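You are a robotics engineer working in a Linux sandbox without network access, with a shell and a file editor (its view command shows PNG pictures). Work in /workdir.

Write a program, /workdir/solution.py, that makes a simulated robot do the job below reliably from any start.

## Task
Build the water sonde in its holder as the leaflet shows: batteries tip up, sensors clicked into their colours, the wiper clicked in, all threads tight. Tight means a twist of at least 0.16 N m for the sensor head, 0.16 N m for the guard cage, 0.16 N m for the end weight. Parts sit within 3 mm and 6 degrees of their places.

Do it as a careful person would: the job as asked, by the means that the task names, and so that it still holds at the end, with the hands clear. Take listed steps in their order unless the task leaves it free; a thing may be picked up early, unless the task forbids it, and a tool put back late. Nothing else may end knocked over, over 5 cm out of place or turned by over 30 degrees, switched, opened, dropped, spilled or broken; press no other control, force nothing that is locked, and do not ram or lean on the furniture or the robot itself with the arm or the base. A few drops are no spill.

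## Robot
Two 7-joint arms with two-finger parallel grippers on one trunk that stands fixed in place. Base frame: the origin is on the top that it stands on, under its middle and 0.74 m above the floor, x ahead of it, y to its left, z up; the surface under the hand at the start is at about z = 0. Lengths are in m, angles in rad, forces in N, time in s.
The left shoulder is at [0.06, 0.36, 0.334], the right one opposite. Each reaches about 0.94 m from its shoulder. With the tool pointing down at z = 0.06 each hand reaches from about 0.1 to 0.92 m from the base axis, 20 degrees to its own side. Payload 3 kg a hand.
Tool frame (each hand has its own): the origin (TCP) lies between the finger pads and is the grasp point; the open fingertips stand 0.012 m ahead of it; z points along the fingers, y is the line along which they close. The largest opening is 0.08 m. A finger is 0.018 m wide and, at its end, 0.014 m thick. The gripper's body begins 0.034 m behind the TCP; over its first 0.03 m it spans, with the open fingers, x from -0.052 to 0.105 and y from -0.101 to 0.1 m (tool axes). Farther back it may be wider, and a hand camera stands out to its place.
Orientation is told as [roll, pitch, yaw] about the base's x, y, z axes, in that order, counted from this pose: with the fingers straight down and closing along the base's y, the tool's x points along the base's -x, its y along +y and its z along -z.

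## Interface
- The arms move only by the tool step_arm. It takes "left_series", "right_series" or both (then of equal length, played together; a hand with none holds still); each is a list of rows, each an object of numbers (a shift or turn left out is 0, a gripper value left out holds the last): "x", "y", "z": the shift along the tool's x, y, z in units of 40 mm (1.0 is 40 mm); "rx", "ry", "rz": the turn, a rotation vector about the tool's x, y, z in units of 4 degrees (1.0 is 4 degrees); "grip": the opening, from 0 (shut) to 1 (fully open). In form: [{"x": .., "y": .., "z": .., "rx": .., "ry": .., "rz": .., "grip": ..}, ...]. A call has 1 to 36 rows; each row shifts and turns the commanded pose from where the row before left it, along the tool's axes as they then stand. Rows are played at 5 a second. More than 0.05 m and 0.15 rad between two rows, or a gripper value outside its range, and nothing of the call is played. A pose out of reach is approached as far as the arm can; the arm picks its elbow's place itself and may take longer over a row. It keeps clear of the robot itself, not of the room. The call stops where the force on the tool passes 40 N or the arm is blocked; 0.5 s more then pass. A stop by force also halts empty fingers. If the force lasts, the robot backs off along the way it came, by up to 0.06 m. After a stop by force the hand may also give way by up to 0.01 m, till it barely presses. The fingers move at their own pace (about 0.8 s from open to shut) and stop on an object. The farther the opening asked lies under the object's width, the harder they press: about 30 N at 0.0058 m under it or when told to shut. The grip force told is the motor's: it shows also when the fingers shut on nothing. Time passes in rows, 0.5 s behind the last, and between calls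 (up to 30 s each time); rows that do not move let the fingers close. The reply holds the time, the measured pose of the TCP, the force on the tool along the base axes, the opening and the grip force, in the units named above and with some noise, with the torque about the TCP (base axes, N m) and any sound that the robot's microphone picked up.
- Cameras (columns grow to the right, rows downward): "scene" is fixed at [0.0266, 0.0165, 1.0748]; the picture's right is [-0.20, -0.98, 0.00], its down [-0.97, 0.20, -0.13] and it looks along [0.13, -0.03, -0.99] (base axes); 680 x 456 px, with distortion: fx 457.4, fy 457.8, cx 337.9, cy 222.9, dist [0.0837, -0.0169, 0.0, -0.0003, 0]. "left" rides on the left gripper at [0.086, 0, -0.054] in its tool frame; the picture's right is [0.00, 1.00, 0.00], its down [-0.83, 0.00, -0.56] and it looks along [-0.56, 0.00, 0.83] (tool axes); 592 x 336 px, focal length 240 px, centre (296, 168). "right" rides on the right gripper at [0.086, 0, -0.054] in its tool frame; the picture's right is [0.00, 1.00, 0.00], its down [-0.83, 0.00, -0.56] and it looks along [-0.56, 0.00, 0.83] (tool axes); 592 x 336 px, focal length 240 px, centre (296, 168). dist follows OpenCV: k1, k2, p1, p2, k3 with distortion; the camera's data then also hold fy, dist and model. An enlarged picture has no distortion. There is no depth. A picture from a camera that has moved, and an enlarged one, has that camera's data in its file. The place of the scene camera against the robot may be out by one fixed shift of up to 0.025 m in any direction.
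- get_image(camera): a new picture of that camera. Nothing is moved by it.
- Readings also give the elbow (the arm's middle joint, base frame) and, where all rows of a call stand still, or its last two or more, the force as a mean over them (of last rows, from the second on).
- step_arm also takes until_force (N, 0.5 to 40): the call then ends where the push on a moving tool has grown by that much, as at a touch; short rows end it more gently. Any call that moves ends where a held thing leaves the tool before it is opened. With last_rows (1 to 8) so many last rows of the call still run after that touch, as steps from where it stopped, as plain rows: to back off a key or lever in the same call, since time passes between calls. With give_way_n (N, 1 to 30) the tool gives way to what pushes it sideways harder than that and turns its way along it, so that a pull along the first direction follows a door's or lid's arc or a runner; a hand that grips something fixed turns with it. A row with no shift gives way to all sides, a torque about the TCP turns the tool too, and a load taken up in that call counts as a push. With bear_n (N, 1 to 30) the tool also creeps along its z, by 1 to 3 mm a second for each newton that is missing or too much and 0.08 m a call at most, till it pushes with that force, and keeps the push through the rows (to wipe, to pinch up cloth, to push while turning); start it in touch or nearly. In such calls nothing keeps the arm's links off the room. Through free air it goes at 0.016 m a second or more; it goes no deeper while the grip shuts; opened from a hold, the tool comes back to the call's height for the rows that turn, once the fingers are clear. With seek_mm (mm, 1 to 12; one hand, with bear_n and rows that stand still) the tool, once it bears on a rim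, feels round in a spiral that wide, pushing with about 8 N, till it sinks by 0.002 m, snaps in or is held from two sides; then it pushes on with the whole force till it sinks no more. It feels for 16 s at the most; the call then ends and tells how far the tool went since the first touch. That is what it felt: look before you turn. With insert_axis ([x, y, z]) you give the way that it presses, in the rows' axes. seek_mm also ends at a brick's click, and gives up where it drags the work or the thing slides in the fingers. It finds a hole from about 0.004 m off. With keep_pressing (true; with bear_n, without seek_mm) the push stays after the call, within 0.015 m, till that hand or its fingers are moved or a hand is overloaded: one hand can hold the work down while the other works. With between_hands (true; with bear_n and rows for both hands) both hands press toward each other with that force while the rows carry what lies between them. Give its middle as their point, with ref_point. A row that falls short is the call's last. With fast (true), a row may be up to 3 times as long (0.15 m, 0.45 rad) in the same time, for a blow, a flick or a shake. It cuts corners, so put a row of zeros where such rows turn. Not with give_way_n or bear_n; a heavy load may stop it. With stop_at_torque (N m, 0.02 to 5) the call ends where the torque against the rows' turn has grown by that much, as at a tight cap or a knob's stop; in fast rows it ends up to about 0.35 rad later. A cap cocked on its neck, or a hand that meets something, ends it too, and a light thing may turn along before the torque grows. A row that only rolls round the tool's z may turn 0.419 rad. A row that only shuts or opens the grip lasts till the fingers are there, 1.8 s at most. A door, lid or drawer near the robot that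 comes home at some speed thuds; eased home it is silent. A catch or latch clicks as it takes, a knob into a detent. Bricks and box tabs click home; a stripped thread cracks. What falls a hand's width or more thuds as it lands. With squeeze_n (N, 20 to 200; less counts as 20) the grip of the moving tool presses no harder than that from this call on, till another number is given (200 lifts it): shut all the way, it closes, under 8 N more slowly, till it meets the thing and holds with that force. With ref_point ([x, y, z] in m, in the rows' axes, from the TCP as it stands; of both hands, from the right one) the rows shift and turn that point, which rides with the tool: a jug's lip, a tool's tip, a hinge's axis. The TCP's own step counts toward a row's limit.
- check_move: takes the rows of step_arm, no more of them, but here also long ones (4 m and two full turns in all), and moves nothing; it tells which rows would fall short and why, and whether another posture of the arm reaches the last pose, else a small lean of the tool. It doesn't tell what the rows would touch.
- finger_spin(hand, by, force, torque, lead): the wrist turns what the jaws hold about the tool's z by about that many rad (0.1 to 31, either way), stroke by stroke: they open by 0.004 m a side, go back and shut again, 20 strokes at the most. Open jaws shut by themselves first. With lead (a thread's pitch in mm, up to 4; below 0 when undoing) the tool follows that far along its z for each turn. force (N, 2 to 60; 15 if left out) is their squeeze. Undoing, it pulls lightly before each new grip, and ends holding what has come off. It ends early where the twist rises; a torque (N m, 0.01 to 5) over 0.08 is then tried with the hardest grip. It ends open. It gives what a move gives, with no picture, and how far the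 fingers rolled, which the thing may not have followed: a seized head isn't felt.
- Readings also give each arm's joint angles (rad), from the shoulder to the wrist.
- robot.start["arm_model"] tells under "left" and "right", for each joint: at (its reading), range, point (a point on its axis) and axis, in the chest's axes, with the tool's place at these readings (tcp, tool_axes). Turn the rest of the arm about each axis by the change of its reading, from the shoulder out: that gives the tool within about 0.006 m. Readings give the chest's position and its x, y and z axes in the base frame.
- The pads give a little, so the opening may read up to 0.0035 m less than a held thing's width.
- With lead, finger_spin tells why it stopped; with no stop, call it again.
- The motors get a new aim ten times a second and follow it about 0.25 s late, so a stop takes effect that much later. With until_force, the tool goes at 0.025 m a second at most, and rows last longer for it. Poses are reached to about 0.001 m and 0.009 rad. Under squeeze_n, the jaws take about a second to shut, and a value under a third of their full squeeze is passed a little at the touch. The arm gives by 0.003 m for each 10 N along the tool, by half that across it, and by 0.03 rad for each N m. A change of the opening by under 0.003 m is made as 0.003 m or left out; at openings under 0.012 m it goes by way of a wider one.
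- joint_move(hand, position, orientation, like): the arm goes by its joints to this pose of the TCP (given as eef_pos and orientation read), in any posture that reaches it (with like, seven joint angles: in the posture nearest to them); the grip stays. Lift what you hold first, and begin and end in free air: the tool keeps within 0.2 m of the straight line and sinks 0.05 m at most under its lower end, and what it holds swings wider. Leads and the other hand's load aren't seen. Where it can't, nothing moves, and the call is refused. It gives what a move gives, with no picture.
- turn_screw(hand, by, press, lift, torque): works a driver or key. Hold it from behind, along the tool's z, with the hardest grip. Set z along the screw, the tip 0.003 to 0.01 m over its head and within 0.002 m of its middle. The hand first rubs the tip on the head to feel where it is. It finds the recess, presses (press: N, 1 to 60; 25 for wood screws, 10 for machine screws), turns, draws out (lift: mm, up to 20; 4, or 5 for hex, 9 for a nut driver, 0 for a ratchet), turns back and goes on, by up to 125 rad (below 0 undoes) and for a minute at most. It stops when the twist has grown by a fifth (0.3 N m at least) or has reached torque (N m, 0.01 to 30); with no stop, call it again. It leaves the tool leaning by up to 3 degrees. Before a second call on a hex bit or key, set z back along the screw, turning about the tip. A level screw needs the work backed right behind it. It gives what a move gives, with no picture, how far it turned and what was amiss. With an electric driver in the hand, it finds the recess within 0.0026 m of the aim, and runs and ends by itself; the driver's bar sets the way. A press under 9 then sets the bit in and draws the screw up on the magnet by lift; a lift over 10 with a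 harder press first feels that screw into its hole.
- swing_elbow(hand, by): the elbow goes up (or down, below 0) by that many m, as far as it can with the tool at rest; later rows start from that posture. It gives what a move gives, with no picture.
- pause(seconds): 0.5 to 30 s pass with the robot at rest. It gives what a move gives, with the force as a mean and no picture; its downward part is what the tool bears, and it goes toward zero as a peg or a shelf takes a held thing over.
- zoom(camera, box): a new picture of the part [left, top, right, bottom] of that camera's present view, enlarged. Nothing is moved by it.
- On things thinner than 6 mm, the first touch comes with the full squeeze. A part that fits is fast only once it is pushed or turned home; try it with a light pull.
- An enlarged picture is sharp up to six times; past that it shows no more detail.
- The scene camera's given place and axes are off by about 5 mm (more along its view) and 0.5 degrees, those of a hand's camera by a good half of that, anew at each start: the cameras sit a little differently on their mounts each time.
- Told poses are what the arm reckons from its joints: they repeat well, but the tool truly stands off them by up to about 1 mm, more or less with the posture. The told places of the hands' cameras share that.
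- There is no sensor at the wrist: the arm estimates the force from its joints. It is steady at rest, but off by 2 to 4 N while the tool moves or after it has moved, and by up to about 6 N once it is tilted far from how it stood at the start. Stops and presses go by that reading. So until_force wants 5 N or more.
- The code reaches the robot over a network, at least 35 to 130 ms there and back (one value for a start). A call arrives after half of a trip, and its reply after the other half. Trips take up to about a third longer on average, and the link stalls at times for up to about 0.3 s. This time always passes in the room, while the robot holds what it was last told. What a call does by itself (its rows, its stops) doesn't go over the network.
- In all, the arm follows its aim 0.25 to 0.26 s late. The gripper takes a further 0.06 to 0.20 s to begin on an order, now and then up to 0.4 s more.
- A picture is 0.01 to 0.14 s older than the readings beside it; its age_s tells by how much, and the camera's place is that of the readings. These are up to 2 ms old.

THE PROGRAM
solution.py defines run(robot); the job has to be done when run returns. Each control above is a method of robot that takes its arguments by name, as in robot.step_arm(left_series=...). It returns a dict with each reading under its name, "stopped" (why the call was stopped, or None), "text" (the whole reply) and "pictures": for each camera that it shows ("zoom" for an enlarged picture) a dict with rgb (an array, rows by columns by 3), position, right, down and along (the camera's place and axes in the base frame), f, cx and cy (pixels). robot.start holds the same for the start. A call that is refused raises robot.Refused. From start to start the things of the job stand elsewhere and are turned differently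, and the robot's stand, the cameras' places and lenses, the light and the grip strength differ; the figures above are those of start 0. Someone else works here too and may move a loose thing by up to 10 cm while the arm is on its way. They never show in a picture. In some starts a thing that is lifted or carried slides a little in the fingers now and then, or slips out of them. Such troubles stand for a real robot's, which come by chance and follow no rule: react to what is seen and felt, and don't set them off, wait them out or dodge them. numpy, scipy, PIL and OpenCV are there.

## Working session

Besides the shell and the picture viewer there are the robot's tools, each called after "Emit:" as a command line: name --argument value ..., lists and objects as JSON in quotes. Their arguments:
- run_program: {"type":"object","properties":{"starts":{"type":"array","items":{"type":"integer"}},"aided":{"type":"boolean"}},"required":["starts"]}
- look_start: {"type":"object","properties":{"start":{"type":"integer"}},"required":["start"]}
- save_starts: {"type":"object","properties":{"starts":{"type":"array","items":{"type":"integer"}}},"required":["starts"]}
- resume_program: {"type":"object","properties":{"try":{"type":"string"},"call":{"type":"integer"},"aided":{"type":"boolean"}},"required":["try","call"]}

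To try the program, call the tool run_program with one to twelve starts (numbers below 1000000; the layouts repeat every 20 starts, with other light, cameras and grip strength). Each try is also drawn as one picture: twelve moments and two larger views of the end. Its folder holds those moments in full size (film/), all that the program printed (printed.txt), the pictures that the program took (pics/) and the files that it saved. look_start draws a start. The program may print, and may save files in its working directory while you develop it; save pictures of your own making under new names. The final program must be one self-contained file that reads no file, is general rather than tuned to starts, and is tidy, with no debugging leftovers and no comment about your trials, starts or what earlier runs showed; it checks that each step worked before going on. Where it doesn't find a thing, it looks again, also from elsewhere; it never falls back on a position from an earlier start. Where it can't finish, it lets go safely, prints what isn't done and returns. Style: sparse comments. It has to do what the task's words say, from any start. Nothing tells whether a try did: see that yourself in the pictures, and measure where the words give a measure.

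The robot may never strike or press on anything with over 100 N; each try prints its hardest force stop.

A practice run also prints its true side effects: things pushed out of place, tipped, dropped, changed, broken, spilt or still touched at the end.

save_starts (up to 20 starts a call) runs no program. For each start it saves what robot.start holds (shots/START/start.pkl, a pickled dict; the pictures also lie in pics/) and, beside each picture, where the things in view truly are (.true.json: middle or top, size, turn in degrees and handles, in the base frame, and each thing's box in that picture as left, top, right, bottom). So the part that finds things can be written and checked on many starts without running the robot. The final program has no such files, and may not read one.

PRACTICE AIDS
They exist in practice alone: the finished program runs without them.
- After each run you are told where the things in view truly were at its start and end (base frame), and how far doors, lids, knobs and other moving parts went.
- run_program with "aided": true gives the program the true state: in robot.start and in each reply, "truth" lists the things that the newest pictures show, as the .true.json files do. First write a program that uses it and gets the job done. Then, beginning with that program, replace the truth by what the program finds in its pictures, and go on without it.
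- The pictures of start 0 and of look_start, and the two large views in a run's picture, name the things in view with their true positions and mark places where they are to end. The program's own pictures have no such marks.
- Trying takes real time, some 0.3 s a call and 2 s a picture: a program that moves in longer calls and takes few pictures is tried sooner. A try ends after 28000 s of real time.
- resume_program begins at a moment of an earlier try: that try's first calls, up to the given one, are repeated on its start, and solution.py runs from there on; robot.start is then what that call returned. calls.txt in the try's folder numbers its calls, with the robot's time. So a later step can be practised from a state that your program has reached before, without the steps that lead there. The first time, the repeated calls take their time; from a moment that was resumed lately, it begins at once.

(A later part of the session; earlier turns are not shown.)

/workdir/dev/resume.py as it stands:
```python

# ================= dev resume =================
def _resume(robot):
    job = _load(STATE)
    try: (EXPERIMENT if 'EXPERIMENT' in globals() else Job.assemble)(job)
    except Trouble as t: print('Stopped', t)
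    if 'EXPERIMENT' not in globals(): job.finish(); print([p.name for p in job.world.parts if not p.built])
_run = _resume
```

```bash
cd /workdir && cat src/g_plan.py; cat dev/hooks.py dev/build.py dev/p6.py dev/lg.sh
```

```text
# ---------------------------------------------------------------- planning grasps

RISE, WIDE = 0.095, 0.007    # the lift after a grasp, and the farthest that a part is held off its axis
CROWDED, DETOUR = 1.8, 3.0   # costs of a hard grasp, and of one after which the part has to be put down again
YAWS = np.arange(24) * np.pi / 12
ORIGIN = Pose(np.zeros(3))
# Leans of the tool about its x and y in degrees, from the plainest grasps to the last resorts.
LEANS = [sorted({(a * x, b * y) for x, y in tier for a in (1, -1) for b in (1, -1)})
         for tier in ([(0, 0)], [(0, 12)], [(0, 22), (15, 0)], [(0, 32), (15, 15), (25, 0)], [(0, 42), (25, 15), (20, 30)],
                      [(0, 58), (15, 42), (32, 32), (35, 0)])]


class HemmedIn(Trouble):
    """There is no room for a grasp."""


@dataclass
class Way:
    """A straight move of a tool from free air to where it works."""
    start: Pose
    end: Pose
    opening: float
    cost: float = 0.0
    hold: Pose = None
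    seat: Pose = None
    arm: Arm = None
    q: np.ndarray = None     # the posture at the start

    @property
    def poses(self):
        return [self.start.moved((self.end.p - self.start.p) * t) for t in np.linspace(0, 1, 5)]


def clear_of(points, ways, back=0.0):
    """The ways on which the hand keeps clear of these points at their end, or so far before it."""
    if not ways:
        return []
    p = np.array([way.end.p + back * unit(way.start.p - way.end.p) for way in ways])
    return list(itertools.compress(ways, hand_slack(p, np.array([way.end.r for way in ways]), ways[0].opening, points) > 0))


def passable(arm, obstacles, ways, load=None):
    """The ways that the arm can take, with their postures, the best first."""
    if not (ways := clear_of(obstacles.points, ways)):
        return []
    q, index = arm.chain.postures([way.start for way in ways])
    last, slack = obstacles.follow(q, [ways[k].poses for k in index], ways[0].opening, load)
    costs = np.maximum(arm.chain.strain(q), arm.chain.strain(last)) + 0.03 * abs(q - arm.q).max(1)
    costs += 60 * np.maximum(0.012 - slack, 0) + sum(2.0 * (abs(q - dead) < reach).all(1) for dead, reach in arm.dead_ends)
    found = [replace(ways[k], arm=arm, q=q[i], cost=ways[k].cost + costs[i]) for i, k in enumerate(index) if slack[i] > 0]
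    return sorted(found, key=lambda way: way.cost)


def held_width(kind, hold):
    """The part's width between the pads; 0 if they would barely meet it."""
    if abs(hold.axis[1]) > 0.9:
        return kind.length * (kind.length < OPEN - 0.002)
    heights = np.arange(0, kind.length, MM / 2)
    x, _, z = hold(np.outer(heights, Z)).T
    between = heights[(abs(x) < 0.0075) & (z > -0.008) & (z < 0.0095)]
    return kind.width(between[2], between[-3]) if len(between) > 5 else 0.0


def by_top(hold):
    return hold.axis[2] < -0.7 and abs(hold.axis[1]) < 0.1


def grasps(kind, pose, offset=0.0, lean=(0, 0), gap=0.02):
    """Ways down to a resting part: to its upper end if it stands, else to its side or, with an offset, to both its ends."""
    stands, bearing = abs(pose.axis[2]) > 0.7, np.arctan2(pose.axis[1], pose.axis[0])
    if stands:
        at = kind.grip if pose.axis[2] > 0 else min(kind.sides[0] * MM, 0.02)
        count = 2 if kind is WIPER else 24 if norm(lean) < 40 else 48
        spots = [(pose, at, pose.yaw + 2 * np.pi * k / count, 0.0) for k in range(count)]
    elif offset:
        spots = [(pose, kind.length / 2, bearing + about, 0.0) for about in (-np.pi / 2, np.pi / 2)]
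    else:
        ends = [(pose, bearing)] + [(pose @ Pose(Z * kind.length, DOWN), bearing + np.pi)] * (kind is CAGE)
        spots = [(end, side * MM, yaw + about, 0.1 * about + 0.05 * k)
                 for end, yaw in ends for k, side in enumerate(kind.sides) for about in (0, np.pi)]
    if lean[0] and (stands or offset):
        return []
    skin, leaning = pose(kind.skin), Pose(X * offset, turn(np.radians([*lean, 0])))
    floor, rise, clear = max(skin[:, 2].min(), 0.0) + 0.0012, max(RISE, np.ptp(skin[:, 2]) + 0.02), []
    # A leaning hand may come in aslant. It has to where its fingers would else hide the part from its camera.
    slants = [0.0] if floor > 0.004 or norm(lean) < 20 else [0.06] + [0.0] * (lean[1] < 30)
    for shallow in (0.0, 0.004, 0.008):
        ways = []
        for end, at, yaw, cost in spots:
            tool = from_above(end(Z * at), yaw) @ leaning
            low = tool(skin_of(hand_solids(min(kind.width(at, at) + gap, OPEN))[:2], 1.0))[:, 2].min()
            tool = tool.moved(-max((floor - low) / -tool.axis[2], shallow) * tool.axis)
            hold = tool.inverse() @ end
            if not kind.period and abs(hold.axis[1]) < 0.9:
                across = unit(np.cross(Y, hold.axis))
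                hold.r = np.array([across, np.cross(hold.axis, across), hold.axis]).T
            if width := held_width(kind, hold):
                cost += 0.015 * norm(lean) + 25 * max(0.02 - gap, 0) + 50 * shallow * bool(clear) + 0.5 * (abs(offset) == WIDE)
                ways += [Way(tool.moved(Z * (rise - 0.6 * slant) - slant * tool.axis), tool, min(width + gap, OPEN), cost + slant, hold)
                         for slant in slants]
        clear += clear_of(skin, clear_of(skin, ways), 0.015)
        if clear and norm(lean) < 30:
            break
    return clear


def takings(kind, hold, offset=0.0):
    """Ways for a second hand to the top of a part that the first has by this hold, in the part's frame."""
    ways = [replace(way, start=way.end.moved(0.055 * Z)) for way in grasps(kind, ORIGIN, offset, gap=0.026)]
    return clear_of(hold.local(skin_of(hand_solids(held_width(kind, hold) + 0.012), 0.008)), ways)


class Planner(Bench):
    def plan_pick(self, part, any_hold=False):
        """The best way to pick the part up, and the style of that grasp."""
        rooms = [(arm, self.obstacles(arm, PARK, [part])) for arm in self.arms]
        offsets = part.offsets if part.pose.axis[2] > 0.7 and not any_hold else (0.0,)
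        plans = []
        for shifts, leans, gap in itertools.product((offsets, (WIDE, -WIDE)), LEANS, (0.02, 0.009)):
            for (arm, obstacles), offset, lean in itertools.product(rooms, shifts, leans):
                for way in passable(arm, obstacles, grasps(part.kind, part.pose, offset, lean, gap))[:6]:
                    sequel = 0.0 if any_hold else self.sequel(arm, part, way.hold)
                    plans.append((replace(way, cost=way.cost + sequel), (offset, lean, gap)))
                    if sequel < DETOUR:
                        break
            if any(way.cost < (0.6 if any_hold else 1.1) for way, _ in plans):
                break
        if all(way.cost == np.inf for way, _ in plans):
            raise HemmedIn(f"no hand can get at the {part.name}")
        return min(plans, key=lambda plan: plan[0].cost)

    def sequel(self, arm, part, hold):
        """The cost of what follows a grasp: putting the part in, handing it over, or moving it to take it anew."""
        if entry := self.plan_entry(arm, part, hold):
            return entry.cost
        if takings(part.kind, hold):
            return 0.5
        return DETOUR if part.seat is None and self.world.block_under(part.middle) is None else np.inf

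    def pick_cost(self, part, any_hold=False):
        with suppress(Trouble):
            return self.plan_pick(part, any_hold)[0].cost
        return np.inf

    def plan_entry(self, arm, part, hold):
        """The best way to put a part that is held like this into a seat, or None. A cell may be let go early."""
        if not by_top(hold):
            return None
        kind, carrier = part.kind, part.carrier.pose
        obstacles = self.obstacles(arm, PARK, [part])
        top = max(thing.skin[:, 2].max() for thing in self.world.sonde() if thing is not part)
        yaws = np.arange(0, 6, kind.period) if kind in (HOUSING, WIPER) else YAWS
        for early in (0.0, 0.008, 0.017) if kind in (BATTERY, CAPSULE) else (0.0,):
            ways = []
            for point, yaw in itertools.product(self.world.free_seats(part), yaws):
                seat = upright(point, yaw)
                end = carrier @ seat @ hold.inverse()
                camera_outside = end.r[:, 0] @ carrier.r @ unit(point * [1, 1, 0])
                ways.append(Way(end.moved(Z * max(top + 0.018 - carrier(point)[2], 0.045)), end.moved(Z * early),
                                held_width(kind, hold) + 0.007, 50 * early - 0.2 * camera_outside, hold, seat))
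            for way in passable(arm, obstacles, ways):
                return way
        return None

    def plan_touch(self, part):
        """A way for the fingertips onto the top of a seated part."""
        kind, carrier = part.kind, part.carrier.pose
        home = carrier @ part.seat
        spot = home(Z * (kind.length + 0.012)) + 0.004 * carrier.r @ unit(part.seat.p * [1, 1, 0])
        rise, opening = part.pose.p[2] - home.p[2] + 0.014, 0.04 * (kind.width(0, kind.length) > 0.04)
        ways = [Way(from_above(spot + Z * rise, yaw), from_above(spot, yaw), opening) for yaw in carrier.yaw + YAWS]
        for arm in sorted(self.arms, key=self.parked):
            for way in passable(arm, self.obstacles(arm, PARK, [part] + [part.carrier] * (kind is WEIGHT)), ways):
                return way
        raise Trouble(f"no hand can get at the seated {part.name}")

    def plan_strokes(self, part, sense):
        """A way onto a part that rests on its thread, and the angle through which the wrist is free to roll there."""
        point, plans = (part.carrier.pose @ part.seat)(Z * (part.kind.grip + 0.0015)), []
        opening = part.kind.width(0, part.kind.length) + 0.014
        for arm in self.arms:
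            chain, obstacles = arm.chain, self.obstacles(arm, PARK, [part])
            rolls = spaced(chain.low[6] + 0.2, chain.high[6] - 0.2, 0.12)
            for q in chain.postures([from_above(point, 0.0)])[0]:
                rolls = rolls[::int(sense * np.sign((rolls[1] - rolls[0]) * chain.forward(q)[3][0, 6] @ -Z))]
                turned = np.column_stack([np.tile(q[:6], (len(rolls), 1)), rolls])
                free = obstacles.slack(turned, opening) > 0
                run = max((list(run) for ok, run in itertools.groupby(range(len(rolls)), free.__getitem__) if ok), key=len, default=[])
                if len(run) > 4:
                    end = chain.pose(turned[run[0]])
                    start = end.moved(Z * 0.05)
                    above, sound = chain.solve([start], turned[run[0]])
                    sweep = abs(rolls[run[-1]] - rolls[run[0]])
                    if sound[0] and obstacles.slack(above, opening)[0] > 0:
                        cost = chain.strain(turned[len(rolls) // 2]) + 0.1 * abs(above[0, :6] - arm.q[:6]).max() + 3 / sweep
                        plans.append((Way(start, end, opening, cost, arm=arm, q=above[0]), sweep))
        if not plans:
            raise Trouble(f"no hand has room to turn the {part.name}")
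        return min(plans, key=lambda plan: plan[0].cost)

    def plan_handover(self, giver, part):
        """The giver's posture for a handover in free air, and the taker's way."""
        taker, kind = self.other(giver), part.kind
        options = [ways for offset in part.offsets if (ways := takings(kind, part.hold, offset))]
        options = [(entry.cost, ways) for ways in options if (entry := self.plan_entry(taker, part, ways[0].hold))]
        if not options:
            raise Trouble(f"the {taker.name} hand cannot take over the {part.name}")
        ways, side = min(options, key=lambda option: option[0])[1], np.sign(taker.chain.shoulder[1])
        axes = [turn(Z * bearing) @ turn(X * -side * tilt) for tilt in (0.5, 0.9, 1.3, 1.6) for bearing in (0, 0.6, -0.6)]
        poses = [Pose(np.array(middle) - r @ kind.middle, r @ turn(Z * roll)) for r in axes for roll in YAWS[::3]
                 for middle in itertools.product((0.28, 0.4), (-0.22, 0.0, 0.22), (0.18, 0.26, 0.36))]
        poses = [pose for pose in poses if (pose.r @ part.hold.r.T)[:, 2] @ (side * Y - Z) > 0.5]
        q, index = giver.chain.postures([pose @ part.hold.inverse() for pose in poses])
        costs = giver.chain.strain(q) + np.array([2 * poses[k].p[2] + 0.3 * angle(poses[k].axis, Z) for k in index])
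        room, plans, tried = self.obstacles(giver, PARK), [], set()
        for i in np.argsort(costs):
            pose, tool = poses[index[i]], giver.chain.pose(q[i])
            if index[i] in tried or room.slack(q[i][None], giver.width + 0.012, giver.load, 0.09)[0] < 0.015:
                continue
            tried.add(index[i])
            placed = [replace(way, start=pose @ way.start, end=pose @ way.end) for way in ways[::1 + len(ways) // 12]]
            for way in passable(taker, self.obstacles(taker, q[i]), placed)[:1]:
                there = taker.chain.solve([way.end], way.q)[0][0]
                out = Way(tool, tool.moved(-0.06 * tool.axis), giver.width + 0.012)
                if self.obstacles(giver, there).follow(q[i][None], [out.poses], out.opening)[1][0] > 0:
                    plans.append((costs[i] + way.cost, q[i], way))
            if len(plans) > 5 or len(tried) > 60:
                break
        if not plans:
            raise Trouble(f"the hands find no room to pass the {part.name}")
        return min(plans, key=lambda plan: plan[0])[1:]

    def rests(self, arm, part):
        """Ways to put the held part down on a roomy part of the table: upright if held by its top, else as it rested."""
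        obstacles, ways = self.obstacles(arm, PARK), []
        axes = swing(part.hold.axis, Z) if by_top(part.hold) else part.pose.r @ part.hold.r.T
        solid = np.vstack([part.hold(part.kind.skin), skin_of(hand_solids(arm.width), 1.0)])
        spots = np.array(list(itertools.product(spaced(0.24, 0.56, 0.04), spaced(-0.45, 0.45, 0.05), [0.02])))
        shoulders = np.min([np.linalg.norm((spots - each.chain.shoulder)[:, :2], axis=1) for each in self.arms], 0)
        rooms = np.minimum(obstacles.all.query(spots)[0], 0.11) - 0.6 * np.maximum(0.35 - shoulders, 0)
        for k, yaw in itertools.product(np.argsort(-rooms)[:16], YAWS[::3]):
            r = turn(Z * yaw) @ axes
            end = Pose((spots[k] - r @ arm.load.mean(0)) * [1, 1, 0] - Z * (solid @ r[2]).min(), r)
            ways.append(Way(end.moved(Z * RISE), end.moved(Z * MM), min(arm.width + 0.014, OPEN), -10 * rooms[k]))
        return passable(arm, obstacles, ways, arm.load)

    def plan_detour(self, arm, part):
        """A way to put the held part down where a good hold can be had when its turn comes."""
        plans = []
        for way in self.rests(arm, part)[:80:8]:
            with self.world.at_turn_of(part):
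                plans.append((self.pick_cost(replace(part, pose=way.end.moved(-Z * MM) @ part.hold, hold=None)), way))
            if plans[-1][0] < 1.1:
                break
        if all(cost >= DETOUR for cost, _ in plans):
            raise Trouble(f"there is no better place for the {part.name}")
        return min(plans, key=lambda plan: plan[0])[1]

    def crowded(self):
        """The parts beside the holder that will be hard to get at once the sonde stands there, with that cost."""
        world, costs = self.world, {}
        for part in world.loose():
            if part is not world.housing and norm(part.middle - world.holder.middle) < 0.2:
                with world.at_turn_of(part):
                    costs[part] = self.pick_cost(part)
                    for side in circle(4) * 0.004 if 0.8 < costs[part] <= CROWDED else ():
                        pose, part.pose = part.pose, part.pose.moved(side)
                        costs[part], part.pose = max(costs[part], self.pick_cost(part)), pose
        return {part: cost for part, cost in costs.items() if cost > CROWDED}


# ================= dev hooks =================
import pickle, time, functools, traceback
np.set_printoptions(precision=1, suppress=True, linewidth=200)
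_LOG = open('log.txt', 'w'); _FITS = open('fits.pkl', 'wb'); _S = dict(n=0, depth=0, truth=None, pic=0, job=None)
_KN = {'battery housing':HOUSING,'green battery':BATTERY,'drying capsule':CAPSULE,'sensor head':HEAD,'acidity sensor':SENSORS[0],'conductivity sensor':SENSORS[1],'oxygen sensor':SENSORS[2],'turbidity sensor':SENSORS[3],'wiper':WIPER,'guard cage':CAGE,'end weight':WEIGHT}
def _log(*a):
    j = _S['job']; print(f"[{_S['n']} {j.link.readings['clock'] if j else 0:.0f}s]", *a, file=_LOG, flush=True)
_call = Link.call
def _spy(self, control, **a):
    try: r = _call(self, control, **a)
    except Refused as e: _log('REFUSED', control, str(e)[:200], np.array(a.get('position', 0)) * 1e3, np.array(a.get('like', 0))); raise
    _S['n'] += 1
    if control == 'zoom': _S['truth'] = r.get('truth'); _S['pic'] += 1
    elif control != 'pause':
        h = a.get('hand') or ('left' if 'left_series' in a else 'right')
        rows = a.get(h + '_series', [])
        if r['stopped'] or r.get('heard') or any('rz' in x and len(x) == 1 and x['rz'] > 0 for x in rows) or control == 'finger_spin':
            _log('   ', h[0], control, len(rows), {k: v for k, v in a.items() if k in ('until_force','seek_mm','stop_at_torque')} or '', 'p', np.array(r[h+'_eef_pos'])*1e3, 'F', np.array(r[h+'_force']), 'Mz', r[h+'_moment'][2], 'q7', r[h+'_joint angles'][6], 'w', r[h+'_width'], 'g', r[h+'_grip_force'], (r['stopped'] or '').replace('the force on the tool changed by as much as','TOUCH').replace('stopped in ','')[:60], r.get('heard') or '', r.get('fingers rolled', ''))
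    return r
Link.call = _spy
def _terr(kind, pose):
    T = [x for x in _S['truth'] or [] if _KN.get(x['name']) is kind]
    if not T: return ''
    m = pose(kind.middle); x = min(T, key=lambda x: norm(m - x['centre']))
    return f"err {(m - x['centre'])*1e3} tilt {np.degrees(angle(pose.axis, Z)):.1f}/{x['tilt']} yaw {np.degrees(pose.yaw):.0f}/{x['yaw']:.0f}"
def _kname(kind): return next((k for k, v in _KN.items() if v is kind), 'holder')
_fit = fit_edges
def fit_edges(views, kind, pose, slack, frame=None, **k):
    r = _fit(views, kind, pose, slack, frame, **k)
    if not _S.get('quiet'):
        _log('  fit', _S['pic'], _kname(kind), f'{r[1]:.2f} moved', (r[0](kind.middle) - pose(kind.middle))*1e3, _terr(kind, r[0])); _dump(views, kind, pose, r[0])
    else: _S['quiet'].append(round(r[1], 2))
    return r
def _dump(views, kind, before, after, **k):
    names = {id(kk.bodies): n for n, kk in _KN.items()}
    pickle.dump(dict(pic=_S['pic'], kind=_kname(kind), before=(before.p, before.r), after=(after.p, after.r), truth=_S['truth'], **k,
        views=[(v.eye.p, v.eye.r, v.f, v.centre, [([(type(s).__name__, s.centre, s.half) for s in so], p.p, p.r) for so, p in v.screens]) for v in views]), _FITS); _FITS.flush()
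_held = fit_held
def fit_held(views, arm, part):
    _S['quiet'] = [0]; b = part.hold
    try: _held(views, arm, part)
    finally: sh = _S.pop('quiet')[1:]
    _log('  held', _S['pic'], part.name, sh[0], max(sh), sh.index(max(sh)), 'hold', part.hold.p*1e3, 'd', (part.hold.p - b.p)*1e3, 'deg', np.degrees(rotvec(part.hold.r @ b.r.T)), _terr(part.kind, arm.pose @ part.hold))
    _dump(views, part.kind, arm.pose @ b, arm.pose @ part.hold, tool=(arm.pose.p, arm.pose.r))
def _wrap(cls, name, show=None):
    f = getattr(cls, name)
    @functools.wraps(f)
    def g(self, *a, **k):
        t = time.process_time(); arg = ' '.join(getattr(x, 'name', '') for x in a).strip()
        if show is None: _log(name, arg)
        try: r = f(self, *a, **k)
        except Trouble as e:
            if not getattr(e, 'seen', 0): _log('!! TROUBLE in', name, ':', e); e.seen = 1
            raise
        if show: _log(' ', name, arg, show(r), f'cpu {time.process_time()-t:.1f}')
        return r
    setattr(cls, name, g)
def _way(w): return f"{w.arm.name} end {w.end.p*1e3} yaw {np.degrees(np.arctan2(-w.end.r[1,0],-w.end.r[0,0])):.0f} cost {w.cost:.2f} q {w.q}"
for _n in 'build search survey calibrate hand_over screw unscrew finish put_down'.split(): _wrap(Job, _n)
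_wrap(Job, 'touch_top', lambda r: f'high {r*1e3:.1f}')
for _n in 'fetch insert'.split(): _wrap(Job, _n, False)
_wrap(Job, 'plan_pick', lambda r: _way(r[0]) + str(r[1]))
_wrap(Job, 'plan_strokes', lambda r: _way(r[0]) + f' sweep {r[1]:.1f}')
_wrap(Job, 'plan_handover', lambda r: _way(r[1]) + f' giver {r[0]}')
_wrap(World, 'best', lambda r: f'{r[0]:.2f} ' + ('' if r[1] is None else f'{r[1].p*1e3} up {r[1].axis[2]:.0f}'))
_init = Job.__init__
def _i(self, robot): _init(self, robot); _S['job'] = self
Job.__init__ = _i
_prep = Job.prepare
def _p(self):
    _prep(self)
    pickle.dump(([(None if t.pose is None else (t.pose.p, t.pose.r), t.kind.length, t.name) for t in self.world.things], self.link.model, [a.q for a in self.arms]), open('world.pkl', 'wb'))
Job.prepare = _p
_KINDS = [HOLDER, HOUSING, CAPSULE, BATTERY, HEAD, *SENSORS, WIPER, CAGE, WEIGHT, *BLOCKS, LEAFLET]
_CLS = {c.__name__: c for c in (Pose, Thing, World, Way, Arm, Link, Chain, View, Job)}
class _P(pickle.Pickler):
    def persistent_id(self, o):
        if isinstance(o, Kind): return ('kind', [k is o for k in _KINDS].index(True))
        if isinstance(o, type) and o in _CLS.values(): return ('cls', o.__name__)
        if o is _S.get('robot'): return ('robot', 0) if o is not None else None
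        if o is _S['job'].link.readings: return ('readings', 0)
class _U(pickle.Unpickler):
    def persistent_load(self, i): return {'kind': lambda: _KINDS[i[1]], 'cls': lambda: _CLS[i[1]], 'robot': lambda: _S['robot'], 'readings': lambda: _S['robot'].start}[i[0]]()
def _save(tag):
    j = _S['job']; rgb = {k: (v.rgb, v.hidden) for k, v in j.link.cameras.items()}
    for v in j.link.cameras.values(): v.rgb, v.hidden = np.zeros(v.rgb.shape, 'u1')[:1, :1], None
    _P(open(f"state_{_S['n']:04d}_{tag.replace(' ', '_')}.pkl", 'wb')).dump((j, {k: v[0].shape for k, v in rgb.items()}))
    for k, v in j.link.cameras.items(): v.rgb, v.hidden = rgb[k]
def _load(path):
    j, shapes = _U(open(path, 'rb')).load(); _S['job'] = j; _S['n'] = int(path.split('state_')[1][:4])
    for k, v in j.link.cameras.items(): v.rgb = np.zeros(shapes[k], 'u1')
    return j
def _saving(name):
    f = getattr(Job, name)
    def g(self, *a, **k):
        _save(name + '_' + next(x.name for x in a if isinstance(x, Thing))); return f(self, *a, **k)
    setattr(Job, name, g)
for _n in ('build', 'insert', 'screw'): _saving(_n)
_run = run
def run(robot):
    _S['robot'] = robot
    try: _run(robot)
    except Exception: _log(traceback.format_exc()); raise
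    finally: _log('END cpu', round(time.process_time()))
import glob,sys
s=''.join(open(f).read() for f in sorted(glob.glob('/workdir/src/[a-z]_*.py')))
for extra in sys.argv[1:]:
    if ':' in extra:
        run,n=extra.split(':'); s+=f"\nSTATE = {sorted(glob.glob(f'/workdir/runs/{run}/state_{int(n):04d}_*'))[0]!r}\n"+open('/workdir/dev/resume.py').read()
    else: s+=open(f'/workdir/dev/{extra}.py').read()
open('/workdir/solution.py','w').write(s); compile(s,'s','exec'); print(len(s.splitlines()),'lines')
# Monte Carlo: parts displaced by the person (mode m) or dropped against something (mode d)
src=open('dev/p2.py').read().split("if __name__")[0]; exec(src)
import os
mode,seed,count=sys.argv[1],int(sys.argv[2]),int(sys.argv[3]); rng=np.random.default_rng(seed)
W=[int(f[:-4]) for f in os.listdir('worlds')]; res=[]
for it in range(count):
    n=rng.choice(W); F,J=world_job(n); w=J.world
    cand=[p for p in w.parts if mode=='d' and p.kind is not WEIGHT or not w.block_under(p.middle)]
    part=cand[rng.integers(len(cand))]
    with w.at_turn_of(part):
        pts={t.name:t.skin for t in w.placed([part])}; pts['post']=POST_SKIN
        for a in J.arms: pts['base'+a.name[0]]=skin_of(ARM_BASE[:2],.01)+a.chain.shoulder*[1,1,0]
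        T={k:cKDTree(v) for k,v in pts.items()}; gap=lambda P:min((t.query(P(part.kind.skin[::2]))[0].min(),k) for k,t in T.items())
        inside=lambda P:any(w.covers(b,P(part.kind.skin[::5])).any() for b in w.blocks+[w.holder])
        for _ in range(500):
            sh=circle(1,rng.uniform(0,7))[0]*rng.uniform(.03,.1 if mode=='m' else .15)
            P=part.pose.moved(sh) if mode=='m' else upright(part.middle*[1,1,0]+sh,rng.uniform(0,7))@lying(part.kind)[0]
            g,k=gap(P)
            if not inside(P) and P.p[0]>.05 and (g>.012 if mode=='m' else g>.003 and (it%2 or g<.006)): break
        else: continue
        part.pose=P; t=time.time(); c=J.pick_cost(part); res.append(c)
        if c==np.inf:
            nb=[o.name for o in w.loose() if o is not part and norm(o.middle-part.middle)<.14]
            keep=[(o,o.pose) for o in w.loose() if o is not part and norm(o.middle-part.middle)<.14]
            for o,_ in keep: o.pose=None
            c2=J.pick_cost(part) if keep else c
            for o,p in keep: o.pose=p
            print(n,part.name,np.round(part.middle*1e3),'yaw',round(np.degrees(np.arctan2(P.axis[1],P.axis[0]))),'near',k,round(g*1e3),'cleared',len(nb),round(c2,1),f'{time.time()-t:.0f}s',flush=True)
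res=np.array(res); print(mode,len(res),'inf',(res==np.inf).sum(),'detour',((res>=3)&(res<np.inf)).sum())
#!/bin/bash
# lg.sh run from-pattern lines : compact log
f=/workdir/runs/$1/log.txt
n=$(grep -n -m1 "$2" $f | cut -d: -f1)
tail -n +$n $f | python3 -c "
import sys,re
run=[]
for l in sys.stdin:
    m=re.search(r'step_arm 1  p.* Mz (\S+) q7',l)
    if m: run.append(m.group(1)); continue
    if run: print('      steps Mz',*run); run=[]
    l=re.sub(r'\s+',' ',l); l=re.sub(r'\((left|right) hand\): ','',l); l=l.replace('was asked; the commanded pose now','').replace('step_arm ','').replace(\"{'until_force': \",'uf').replace(\"{'stop_at_torque': \",'tq').replace('the torque grew by the amount asked; the','TORQUE')
    l=re.sub(r' cpu \S+','',l)
    print(l[:${4:-170}])
" | grep -v "${5:-^$}" | head -${3:-60}
```

```bash
cd /workdir && python3 dev/build.py hooks && cat src/c_vision.py
```

```text
2074 lines


# ---------------------------------------------------------------- pictures

# Mean and spread of red - green, blue - green and brightness, on a logit scale and counted from the mat's.
PALETTE = {"mat": ((0.0, 0.0, -0.1), (0.085, 0.075, 0.6)),
           "black": ((0.39, 0.36, -1.7), (0.14, 0.14, 0.65)),
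           "grey": ((0.39, 0.31, 0.55), (0.11, 0.12, 0.7)),
           "blue": ((-0.35, 1.15, -1.1), (0.3, 0.35, 0.8)),
           "green": ((-0.68, -0.48, -1.1), (0.3, 0.25, 0.8)),
           "red": ((1.8, 0.29, -0.8), (0.55, 0.14, 0.8)),
           "yellow": ((0.58, -1.05, 0.0), (0.14, 0.5, 0.9)),
           "orange": ((1.35, -0.8, 0.05), (0.35, 0.35, 0.9))}
LOOKS = {**{name: k for k, name in enumerate(PALETTE)}, "white": 2, "plain": len(PALETTE), "any": -1}
UNSURE = 0.25


class View:
    """A picture without distortion, with the place of its camera."""

    def __init__(self, rgb, eye, f, centre):
        self.rgb, self.eye, self.f, self.centre = rgb, eye, f, np.array(centre, float)
        self.size = np.array(rgb.shape[1::-1])
        self.hidden = np.zeros(rgb.shape[:2], np.uint8)
        self.hidden[[0, -1]] = self.hidden[:, [0, -1]] = 1
        self.screens = []

    @classmethod
    def of(cls, picture):
        axes = Rotation.from_matrix(np.array([picture["right"], picture["down"], picture["along"]]).T)
        return cls(picture["rgb"], Pose(picture["position"], axes.as_matrix()), picture["f"],
                   (picture["cx"] - 0.5, picture["cy"] - 0.5))

    def project(self, points):
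        seen = self.eye.local(points)
        return seen[..., :2] / np.maximum(seen[..., 2:], 1e-3) * self.f + self.centre

    def rays(self, pixels):
        return np.insert((pixels - self.centre) / self.f, 2, 1, -1) @ self.eye.r.T

    def cells(self, places, offsets=np.zeros((1, 3))):
        """The flat index of the pixel on which each offset from each place falls."""
        x, y, z = np.float32(self.eye.local(places).T)[:, :, None] + np.float32((offsets @ self.eye.r).T)[:, None]
        scale = np.float32(self.f) / np.maximum(z, np.float32(1e-3))
        column, row = (np.clip(a * scale + np.float32(c + 0.5), 0, np.float32(n - 1)).astype(np.int32)
                       for a, c, n in zip((x, y), self.centre, self.size))
        return row * np.int32(self.size[0]) + column

    def hide(self, points, grow=0.0):
        """Leave the outline of these points out of later searches."""
        points = points[self.eye.local(points)[:, 2] > 0.01]
        if len(points) > 2:
            hull = cv2.convexHull(np.clip(self.project(points), -9000, 9000).astype(np.int32))
            cv2.fillConvexPoly(self.hidden, hull, 1)
            width = 2 * grow * self.f / self.eye.local(points)[:, 2].mean()
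            cv2.polylines(self.hidden, [hull], True, 1, max(1, int(width)))

    def without(self, outlines):
        """A twin of the view in which these are hidden as well."""
        twin = copy.copy(self)
        twin.odds, twin.tones, twin.hidden = self.odds, self.tones, self.hidden.copy()
        for points in outlines:
            twin.hide(points, 0.002)
        return twin

    @cached_property
    def tones(self):
        rgb = cv2.GaussianBlur(self.rgb.astype(np.float32), (0, 0), 0.8)
        return np.log((rgb + 15) / (285 - rgb))

    @cached_property
    def odds(self):
        """For each pixel, how likely each of the looks is, from 0 to 255."""
        red, green, blue = self.tones.reshape(-1, 3).T
        marks = np.stack([red - green, blue - green, (red + green + blue) / 3])
        some = marks[:, ::23][:, self.hidden.ravel()[::23] == 0]
        mat = some[:, (some[0] < -0.15) & (some[1] < 0) & (abs(some[0] + some[1] + 0.85) < 0.45)]
        marks -= np.float32(np.median(mat, 1) if mat.size > 0.03 * some.size else [-0.39, -0.32, np.median(marks[2])])[:, None]
        fits = np.empty((len(PALETTE) + 1, marks.shape[1]), np.float32)
        for fit, (mean, spread) in zip(fits, PALETTE.values()):
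            near = 1 / (1 + sum(((mark - m) / s) ** 2 for mark, m, s in zip(marks, mean, spread)) / 6)
            fit[:] = near * (near * near) ** 2
        fits[-1] = fits[LOOKS["black"]] + fits[LOOKS["grey"]]
        fits *= 255 / fits[:-1].sum(0)
        return fits.astype(np.uint8)


def table_view(tiles):
    """Joins pictures from one place into a view straight down, at a millimetre a pixel on the table."""
    eye, size = Pose(tiles[0].eye.p, np.array([-Y, -X, -Z]).T), (1100, 900)
    whole = View(np.zeros((size[1], size[0], 3), np.uint8), eye, eye.p[2] / MM, (550, 860 - eye.p[0] / MM))
    whole.hidden[:] = 1
    corners = np.float32([[0, 0], [1, 0], [1, 1], [0, 1]]) * np.float32(size)
    for tile in tiles:
        warp = cv2.getPerspectiveTransform(np.float32(tile.project(eye.p + whole.rays(corners))), corners)
        inside = cv2.warpPerspective(1 - tile.hidden, warp, size, flags=cv2.INTER_NEAREST) > 0
        whole.rgb[inside] = cv2.warpPerspective(tile.rgb, warp, size)[inside]
        whole.hidden[inside] = 0
    whole.hidden[[0, -1]] = whole.hidden[:, [0, -1]] = 1
    return whole


# ---------------------------------------------------------------- finding things by their colours

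class Stencil:
    """Sample points of a thing as one view would show it: their colours, and pairs that straddle its edges.

    What lies under the height cut is taken as hidden.
    """

    def __init__(self, view, kind, pose, step, cut):
        pixels = view.project(pose(kind.skin[::3]))
        pitch = step * view.f / max(view.eye.local(pose(kind.middle))[2], 0.03)
        low, high = pixels.min(0) - 3 * pitch, pixels.max(0) + 3 * pitch
        pitch = max(pitch, (high - low).max() / 110)
        grid = np.stack(np.meshgrid(*[np.arange(a, b, pitch) for a, b in zip(low, high)]), -1)
        rays = view.rays(grid.reshape(-1, 2))
        depth, index = cast(kind.solids, pose.local(view.eye.p), rays @ pose.r)
        index[view.eye.p[2] + rays[:, 2] * depth < cut] = -1
        looks = np.array([LOOKS[s.colour] for s in kind.solids] + [-2])[index]
        rng = np.random.default_rng(0)

        def points(cells, at):
            return view.eye.p + rays[cells] * depth[at, None] - pose.p

        self.groups = []
        for look in np.unique(looks[looks >= 0]):
            cells = rng.permutation(np.flatnonzero(looks == look))
            self.groups.append((look, points(cells[:36], cells[:36]), (len(cells) / (looks >= 0).sum()) ** 0.7))
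        number = np.arange(len(looks)).reshape(grid.shape[:2])
        a = np.concatenate([number[2:].ravel(), number[:, 2:].ravel()])
        b = np.concatenate([number[:-2].ravel(), number[:, :-2].ravel()])
        a, b = np.where(looks[a] > looks[b], [a, b], [b, a])
        straddle = rng.permutation(np.flatnonzero((looks[a] >= 0) & (looks[a] != looks[b])))[:60]
        self.pairs = points(a[straddle], a[straddle]), points(b[straddle], a[straddle])
        self.around = (2 * self.pairs[1] - self.pairs[0])[index[b[straddle]] < 0]
        self.ground = [LOOKS["mat"]] + [LOOKS["plain"]] * (cut > 0)

    def scores(self, view, places, quick=False):
        """How well the thing fits at each place, from 0 to 1. A quick look skips places that lack a main colour."""
        hidden, tones = view.hidden.ravel(), view.tones.reshape(-1, 3)
        result, live = np.zeros(len(places)), np.arange(len(places))
        if not self.groups or len(self.pairs[0]) == 0:
            return result
        for count, least in ((5, 0.15), (16, 0.3)) if quick else ():
            for look, points, weight in self.groups:
                if weight > 0.3:
                    live = live[view.odds[look][view.cells(places[live], points[:count])].mean(1) > 255 * least]
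        places, logs = places[live], 0.0
        for look, points, weight in self.groups:
            cells = view.cells(places, points)
            logs += weight * np.log(np.where(hidden[cells], UNSURE, view.odds[look][cells] / 255).mean(1) + 0.02)
        colour = np.exp(logs / sum(weight for _, _, weight in self.groups))
        inner, outer = (view.cells(places, points) for points in self.pairs)
        change = abs(tones[inner] - tones[outer])
        contrast = np.minimum(np.maximum(np.maximum(change[..., 0], change[..., 1]), change[..., 2]) / 0.35, 1) ** 2
        contrast = np.where(hidden[inner] | hidden[outer], UNSURE, contrast).mean(1) + 0.02
        around = view.cells(places, self.around)
        ground = np.where(hidden[around], 0.6, sum(view.odds[look][around] / 255 for look in self.ground))
        result[live] = (colour * contrast) ** 0.6 * ((ground.sum(1) + 1) / (around.shape[1] + 1)) ** 0.35
        return result


def grid_round(middle, reach, step):
    line = np.arange(-np.ceil(reach / step), np.ceil(reach / step) + 1) * step
    grid = np.stack(np.broadcast_arrays(line[:, None], line, 0.0), -1).reshape(-1, 3)
    return middle + grid[np.linalg.norm(grid, axis=1) <= reach + step / 2]


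def search(view, kind, poses, places, step, cut=-1.0, count=3):
    """The best fits as (score, pose): each pose is tried with its middle over each of the places."""
    far = max(norm(view.eye.p - places.mean(0)), 0.1)
    patches = np.unique(np.round((places[:, :2] - places[:, :2].mean(0)) / (0.3 * far)), axis=0, return_inverse=True)[1].ravel()
    found = []
    for patch in range(patches.max() + 1):
        here = places[patches == patch]
        for pose in poses:
            feet = (here - pose.r @ kind.middle) * [1, 1, 0] + Z * pose.p[2]
            scores = Stencil(view, kind, Pose(feet.mean(0), pose.r), step * 0.6, cut).scores(view, feet, quick=True)
            for _ in range(min(count, 3)):
                best = scores.argmax()
                if scores[best] > 0.2:
                    found.append((scores[best], Pose(feet[best], pose.r)))
                scores[np.linalg.norm(feet - feet[best], axis=1) < 3 * step] = 0
    chosen = []
    for score, pose in sorted(found, key=lambda fit: -fit[0]):
        twins = [p for p in chosen if norm(p(kind.middle) - pose(kind.middle)) < 3 * step and angle(p.axis, pose.axis) < 1]
        if not twins and len(chosen) < count:
            chosen.append(pose)
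    return sorted((polish(view, kind, pose, step, cut) for pose in chosen), key=lambda fit: -fit[0])


def polish(view, kind, pose, step, cut):
    turns = kind.period > 0 or abs(pose.axis[2]) < 0.9
    score = 0.0
    for part in (0.5, 0.25):
        fits = []
        for yaw in np.array([-1, 0, 1] if turns else [0]) * min(0.3, 1.2 * step / kind.size) * part:
            tried = pose.turned(turn(Z * yaw), pose(kind.middle))
            feet = grid_round(tried.p, 2.3 * step * part, step * part)
            scores = Stencil(view, kind, tried, min(step * 0.45, 0.0025), cut).scores(view, feet)
            fits.append((scores.max(), Pose(feet[scores.argmax()], tried.r)))
        score, pose = max(fits, key=lambda fit: fit[0])
    return score, pose


# ---------------------------------------------------------------- measuring things by their edges

def outline(view, kind, pose):
    """Edge points of the thing that the view shows, in the thing's frame, and their directions."""
    eye = pose.local(view.eye.p)
    edges = [solid.edges(eye) for solid in kind.solids if solid.sharp]
    points, along = (np.vstack(part) for part in zip(*edges))
    seen = cast(kind.bodies, eye, points - eye, 0.25 * MM)[0] >= 1
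    for solids, place in view.screens:
        seen &= cast(solids, place.local(view.eye.p), (pose(points) - view.eye.p) @ place.r, -0.7 * MM)[0] >= 1
    pixels = view.project(pose(points))
    seen &= ((pixels > 5) & (pixels < view.size - 6)).all(1)
    return points[seen], along[seen]


def colour_match(view, kind, pose, pixels, normals, spots):
    """How well each spot would do as the edge, by the colours that the thing has on either side of it."""
    match, looks = 1.0, np.array([LOOKS[solid.colour] for solid in kind.solids] + [-1])
    for side in (-2.0 * normals, 2.0 * normals):
        look = looks[cast(kind.solids, pose.local(view.eye.p), view.rays(pixels + side) @ pose.r)[1], None]
        x, y = np.moveaxis(np.clip(np.round(spots + side[:, None]), 0, view.size - 1).astype(int), 2, 0)
        match = match * np.where(look < 0, 1, np.clip(view.odds[look, y * view.size[0] + x] / 150, 0.03, 1))
    return match


def edge_offsets(view, kind, pose, points, along, reach):
    """For each point: the edge's normal in the picture (per mm), how far off the edge is (mm), and its weight."""
    pixels = view.project(pose(points))
    scale = view.f * MM / view.eye.local(pose(points))[:, 2]
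    normals = unit(view.project(pose(points + 1e-4 * along)) - pixels)[:, ::-1] * [1, -1]
    span = np.ceil(reach * scale.mean())
    steps = np.arange(-span - 1.5, span + 2, 0.5)
    spots = (pixels[:, None] + steps[:, None] * normals[:, None]).astype(np.float32)
    profile = cv2.remap(view.tones, spots[..., 0], spots[..., 1], cv2.INTER_LINEAR, borderMode=cv2.BORDER_REPLICATE)
    slope = np.linalg.norm(profile[:, 2:] - profile[:, :-2], axis=2)
    peaks = (slope[:, 1:-1] >= slope[:, :-2]) & (slope[:, 1:-1] >= slope[:, 2:])
    peaks = peaks * colour_match(view, kind, pose, pixels, normals, spots[:, 2:-2])
    k = (peaks * slope[:, 1:-1] * np.exp(-0.5 * (steps[2:-2] / span) ** 2)).argmax(1) + 1
    i = np.arange(len(k))
    before, top, after = slope[i, k - 1], slope[i, k], slope[i, k + 1]
    offsets = steps[k + 1] + 0.25 * (before - after) / np.minimum(before - 2 * top + after, -1e-6)
    return normals / scale[:, None], offsets / scale, peaks[i, k - 1] * np.minimum(top / 0.16, 1) ** 2


def fit_edges(views, kind, pose, slack, frame=None, reach=3.0, mount_slack=None):
    """Fits a thing's edges; slack tells how far it may shift (mm) and turn (degrees) along the frame's axes.

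    Returns the pose, the share of its edges that were found there and, with mount_slack, the cameras' common error.
    """
    slack = np.concatenate([slack, np.zeros(6) if mount_slack is None else mount_slack]) * np.repeat([MM, np.pi / 180] * 2, 3)
    free = np.flatnonzero(slack)
    eyes, state, share = [view.eye for view in views], np.zeros(12), 0.0
    frame = frame or Pose(pose(kind.middle))

    def apply(x):
        for view, eye in zip(views, eyes):
            view.eye = eye @ Pose(x[6:9], turn(x[9:]))
        return pose.turned(turn(frame.r @ x[3:6]), frame.p).moved(frame.r @ x[:3])

    for span in (reach, reach * 0.7, max(reach * 0.4, 1.0), 0.8, 0.6, 0.6):
        rows, offsets, weights = [], [], []
        for view in views:
            placed = apply(state)
            points, along = outline(view, kind, placed)
            if len(points) > 3:
                pixels = view.project(placed(points))
                normals, offset, weight = edge_offsets(view, kind, placed, points, along, span)
                shifts = [view.project(apply(state + 1e-3 * slack * np.eye(12)[k])(points)) - pixels for k in free]
                rows.append((np.array(shifts) * normals).sum(2).T / 1e-3)
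                offsets.append(offset)
                weights.append(weight)
        if not rows:
            break
        rows, offsets, weights, change = np.vstack(rows), np.hstack(offsets), np.hstack(weights), np.zeros(len(free))
        for _ in range(6):
            w = weights / (1 + ((offsets - rows @ change) / (0.3 * span)) ** 2) ** 2 / 0.5 ** 2
            change = np.linalg.solve(rows.T @ (rows * w[:, None]) + np.eye(len(free)),
                                     rows.T @ (w * offsets) - state[free] / slack[free])
        state[free] += change * slack[free]
        share = float((np.sqrt(weights) * np.exp(-((offsets - rows @ change) / 0.6) ** 2)).mean())
    return apply(state), share, Pose(state[6:9], turn(state[9:]))
```

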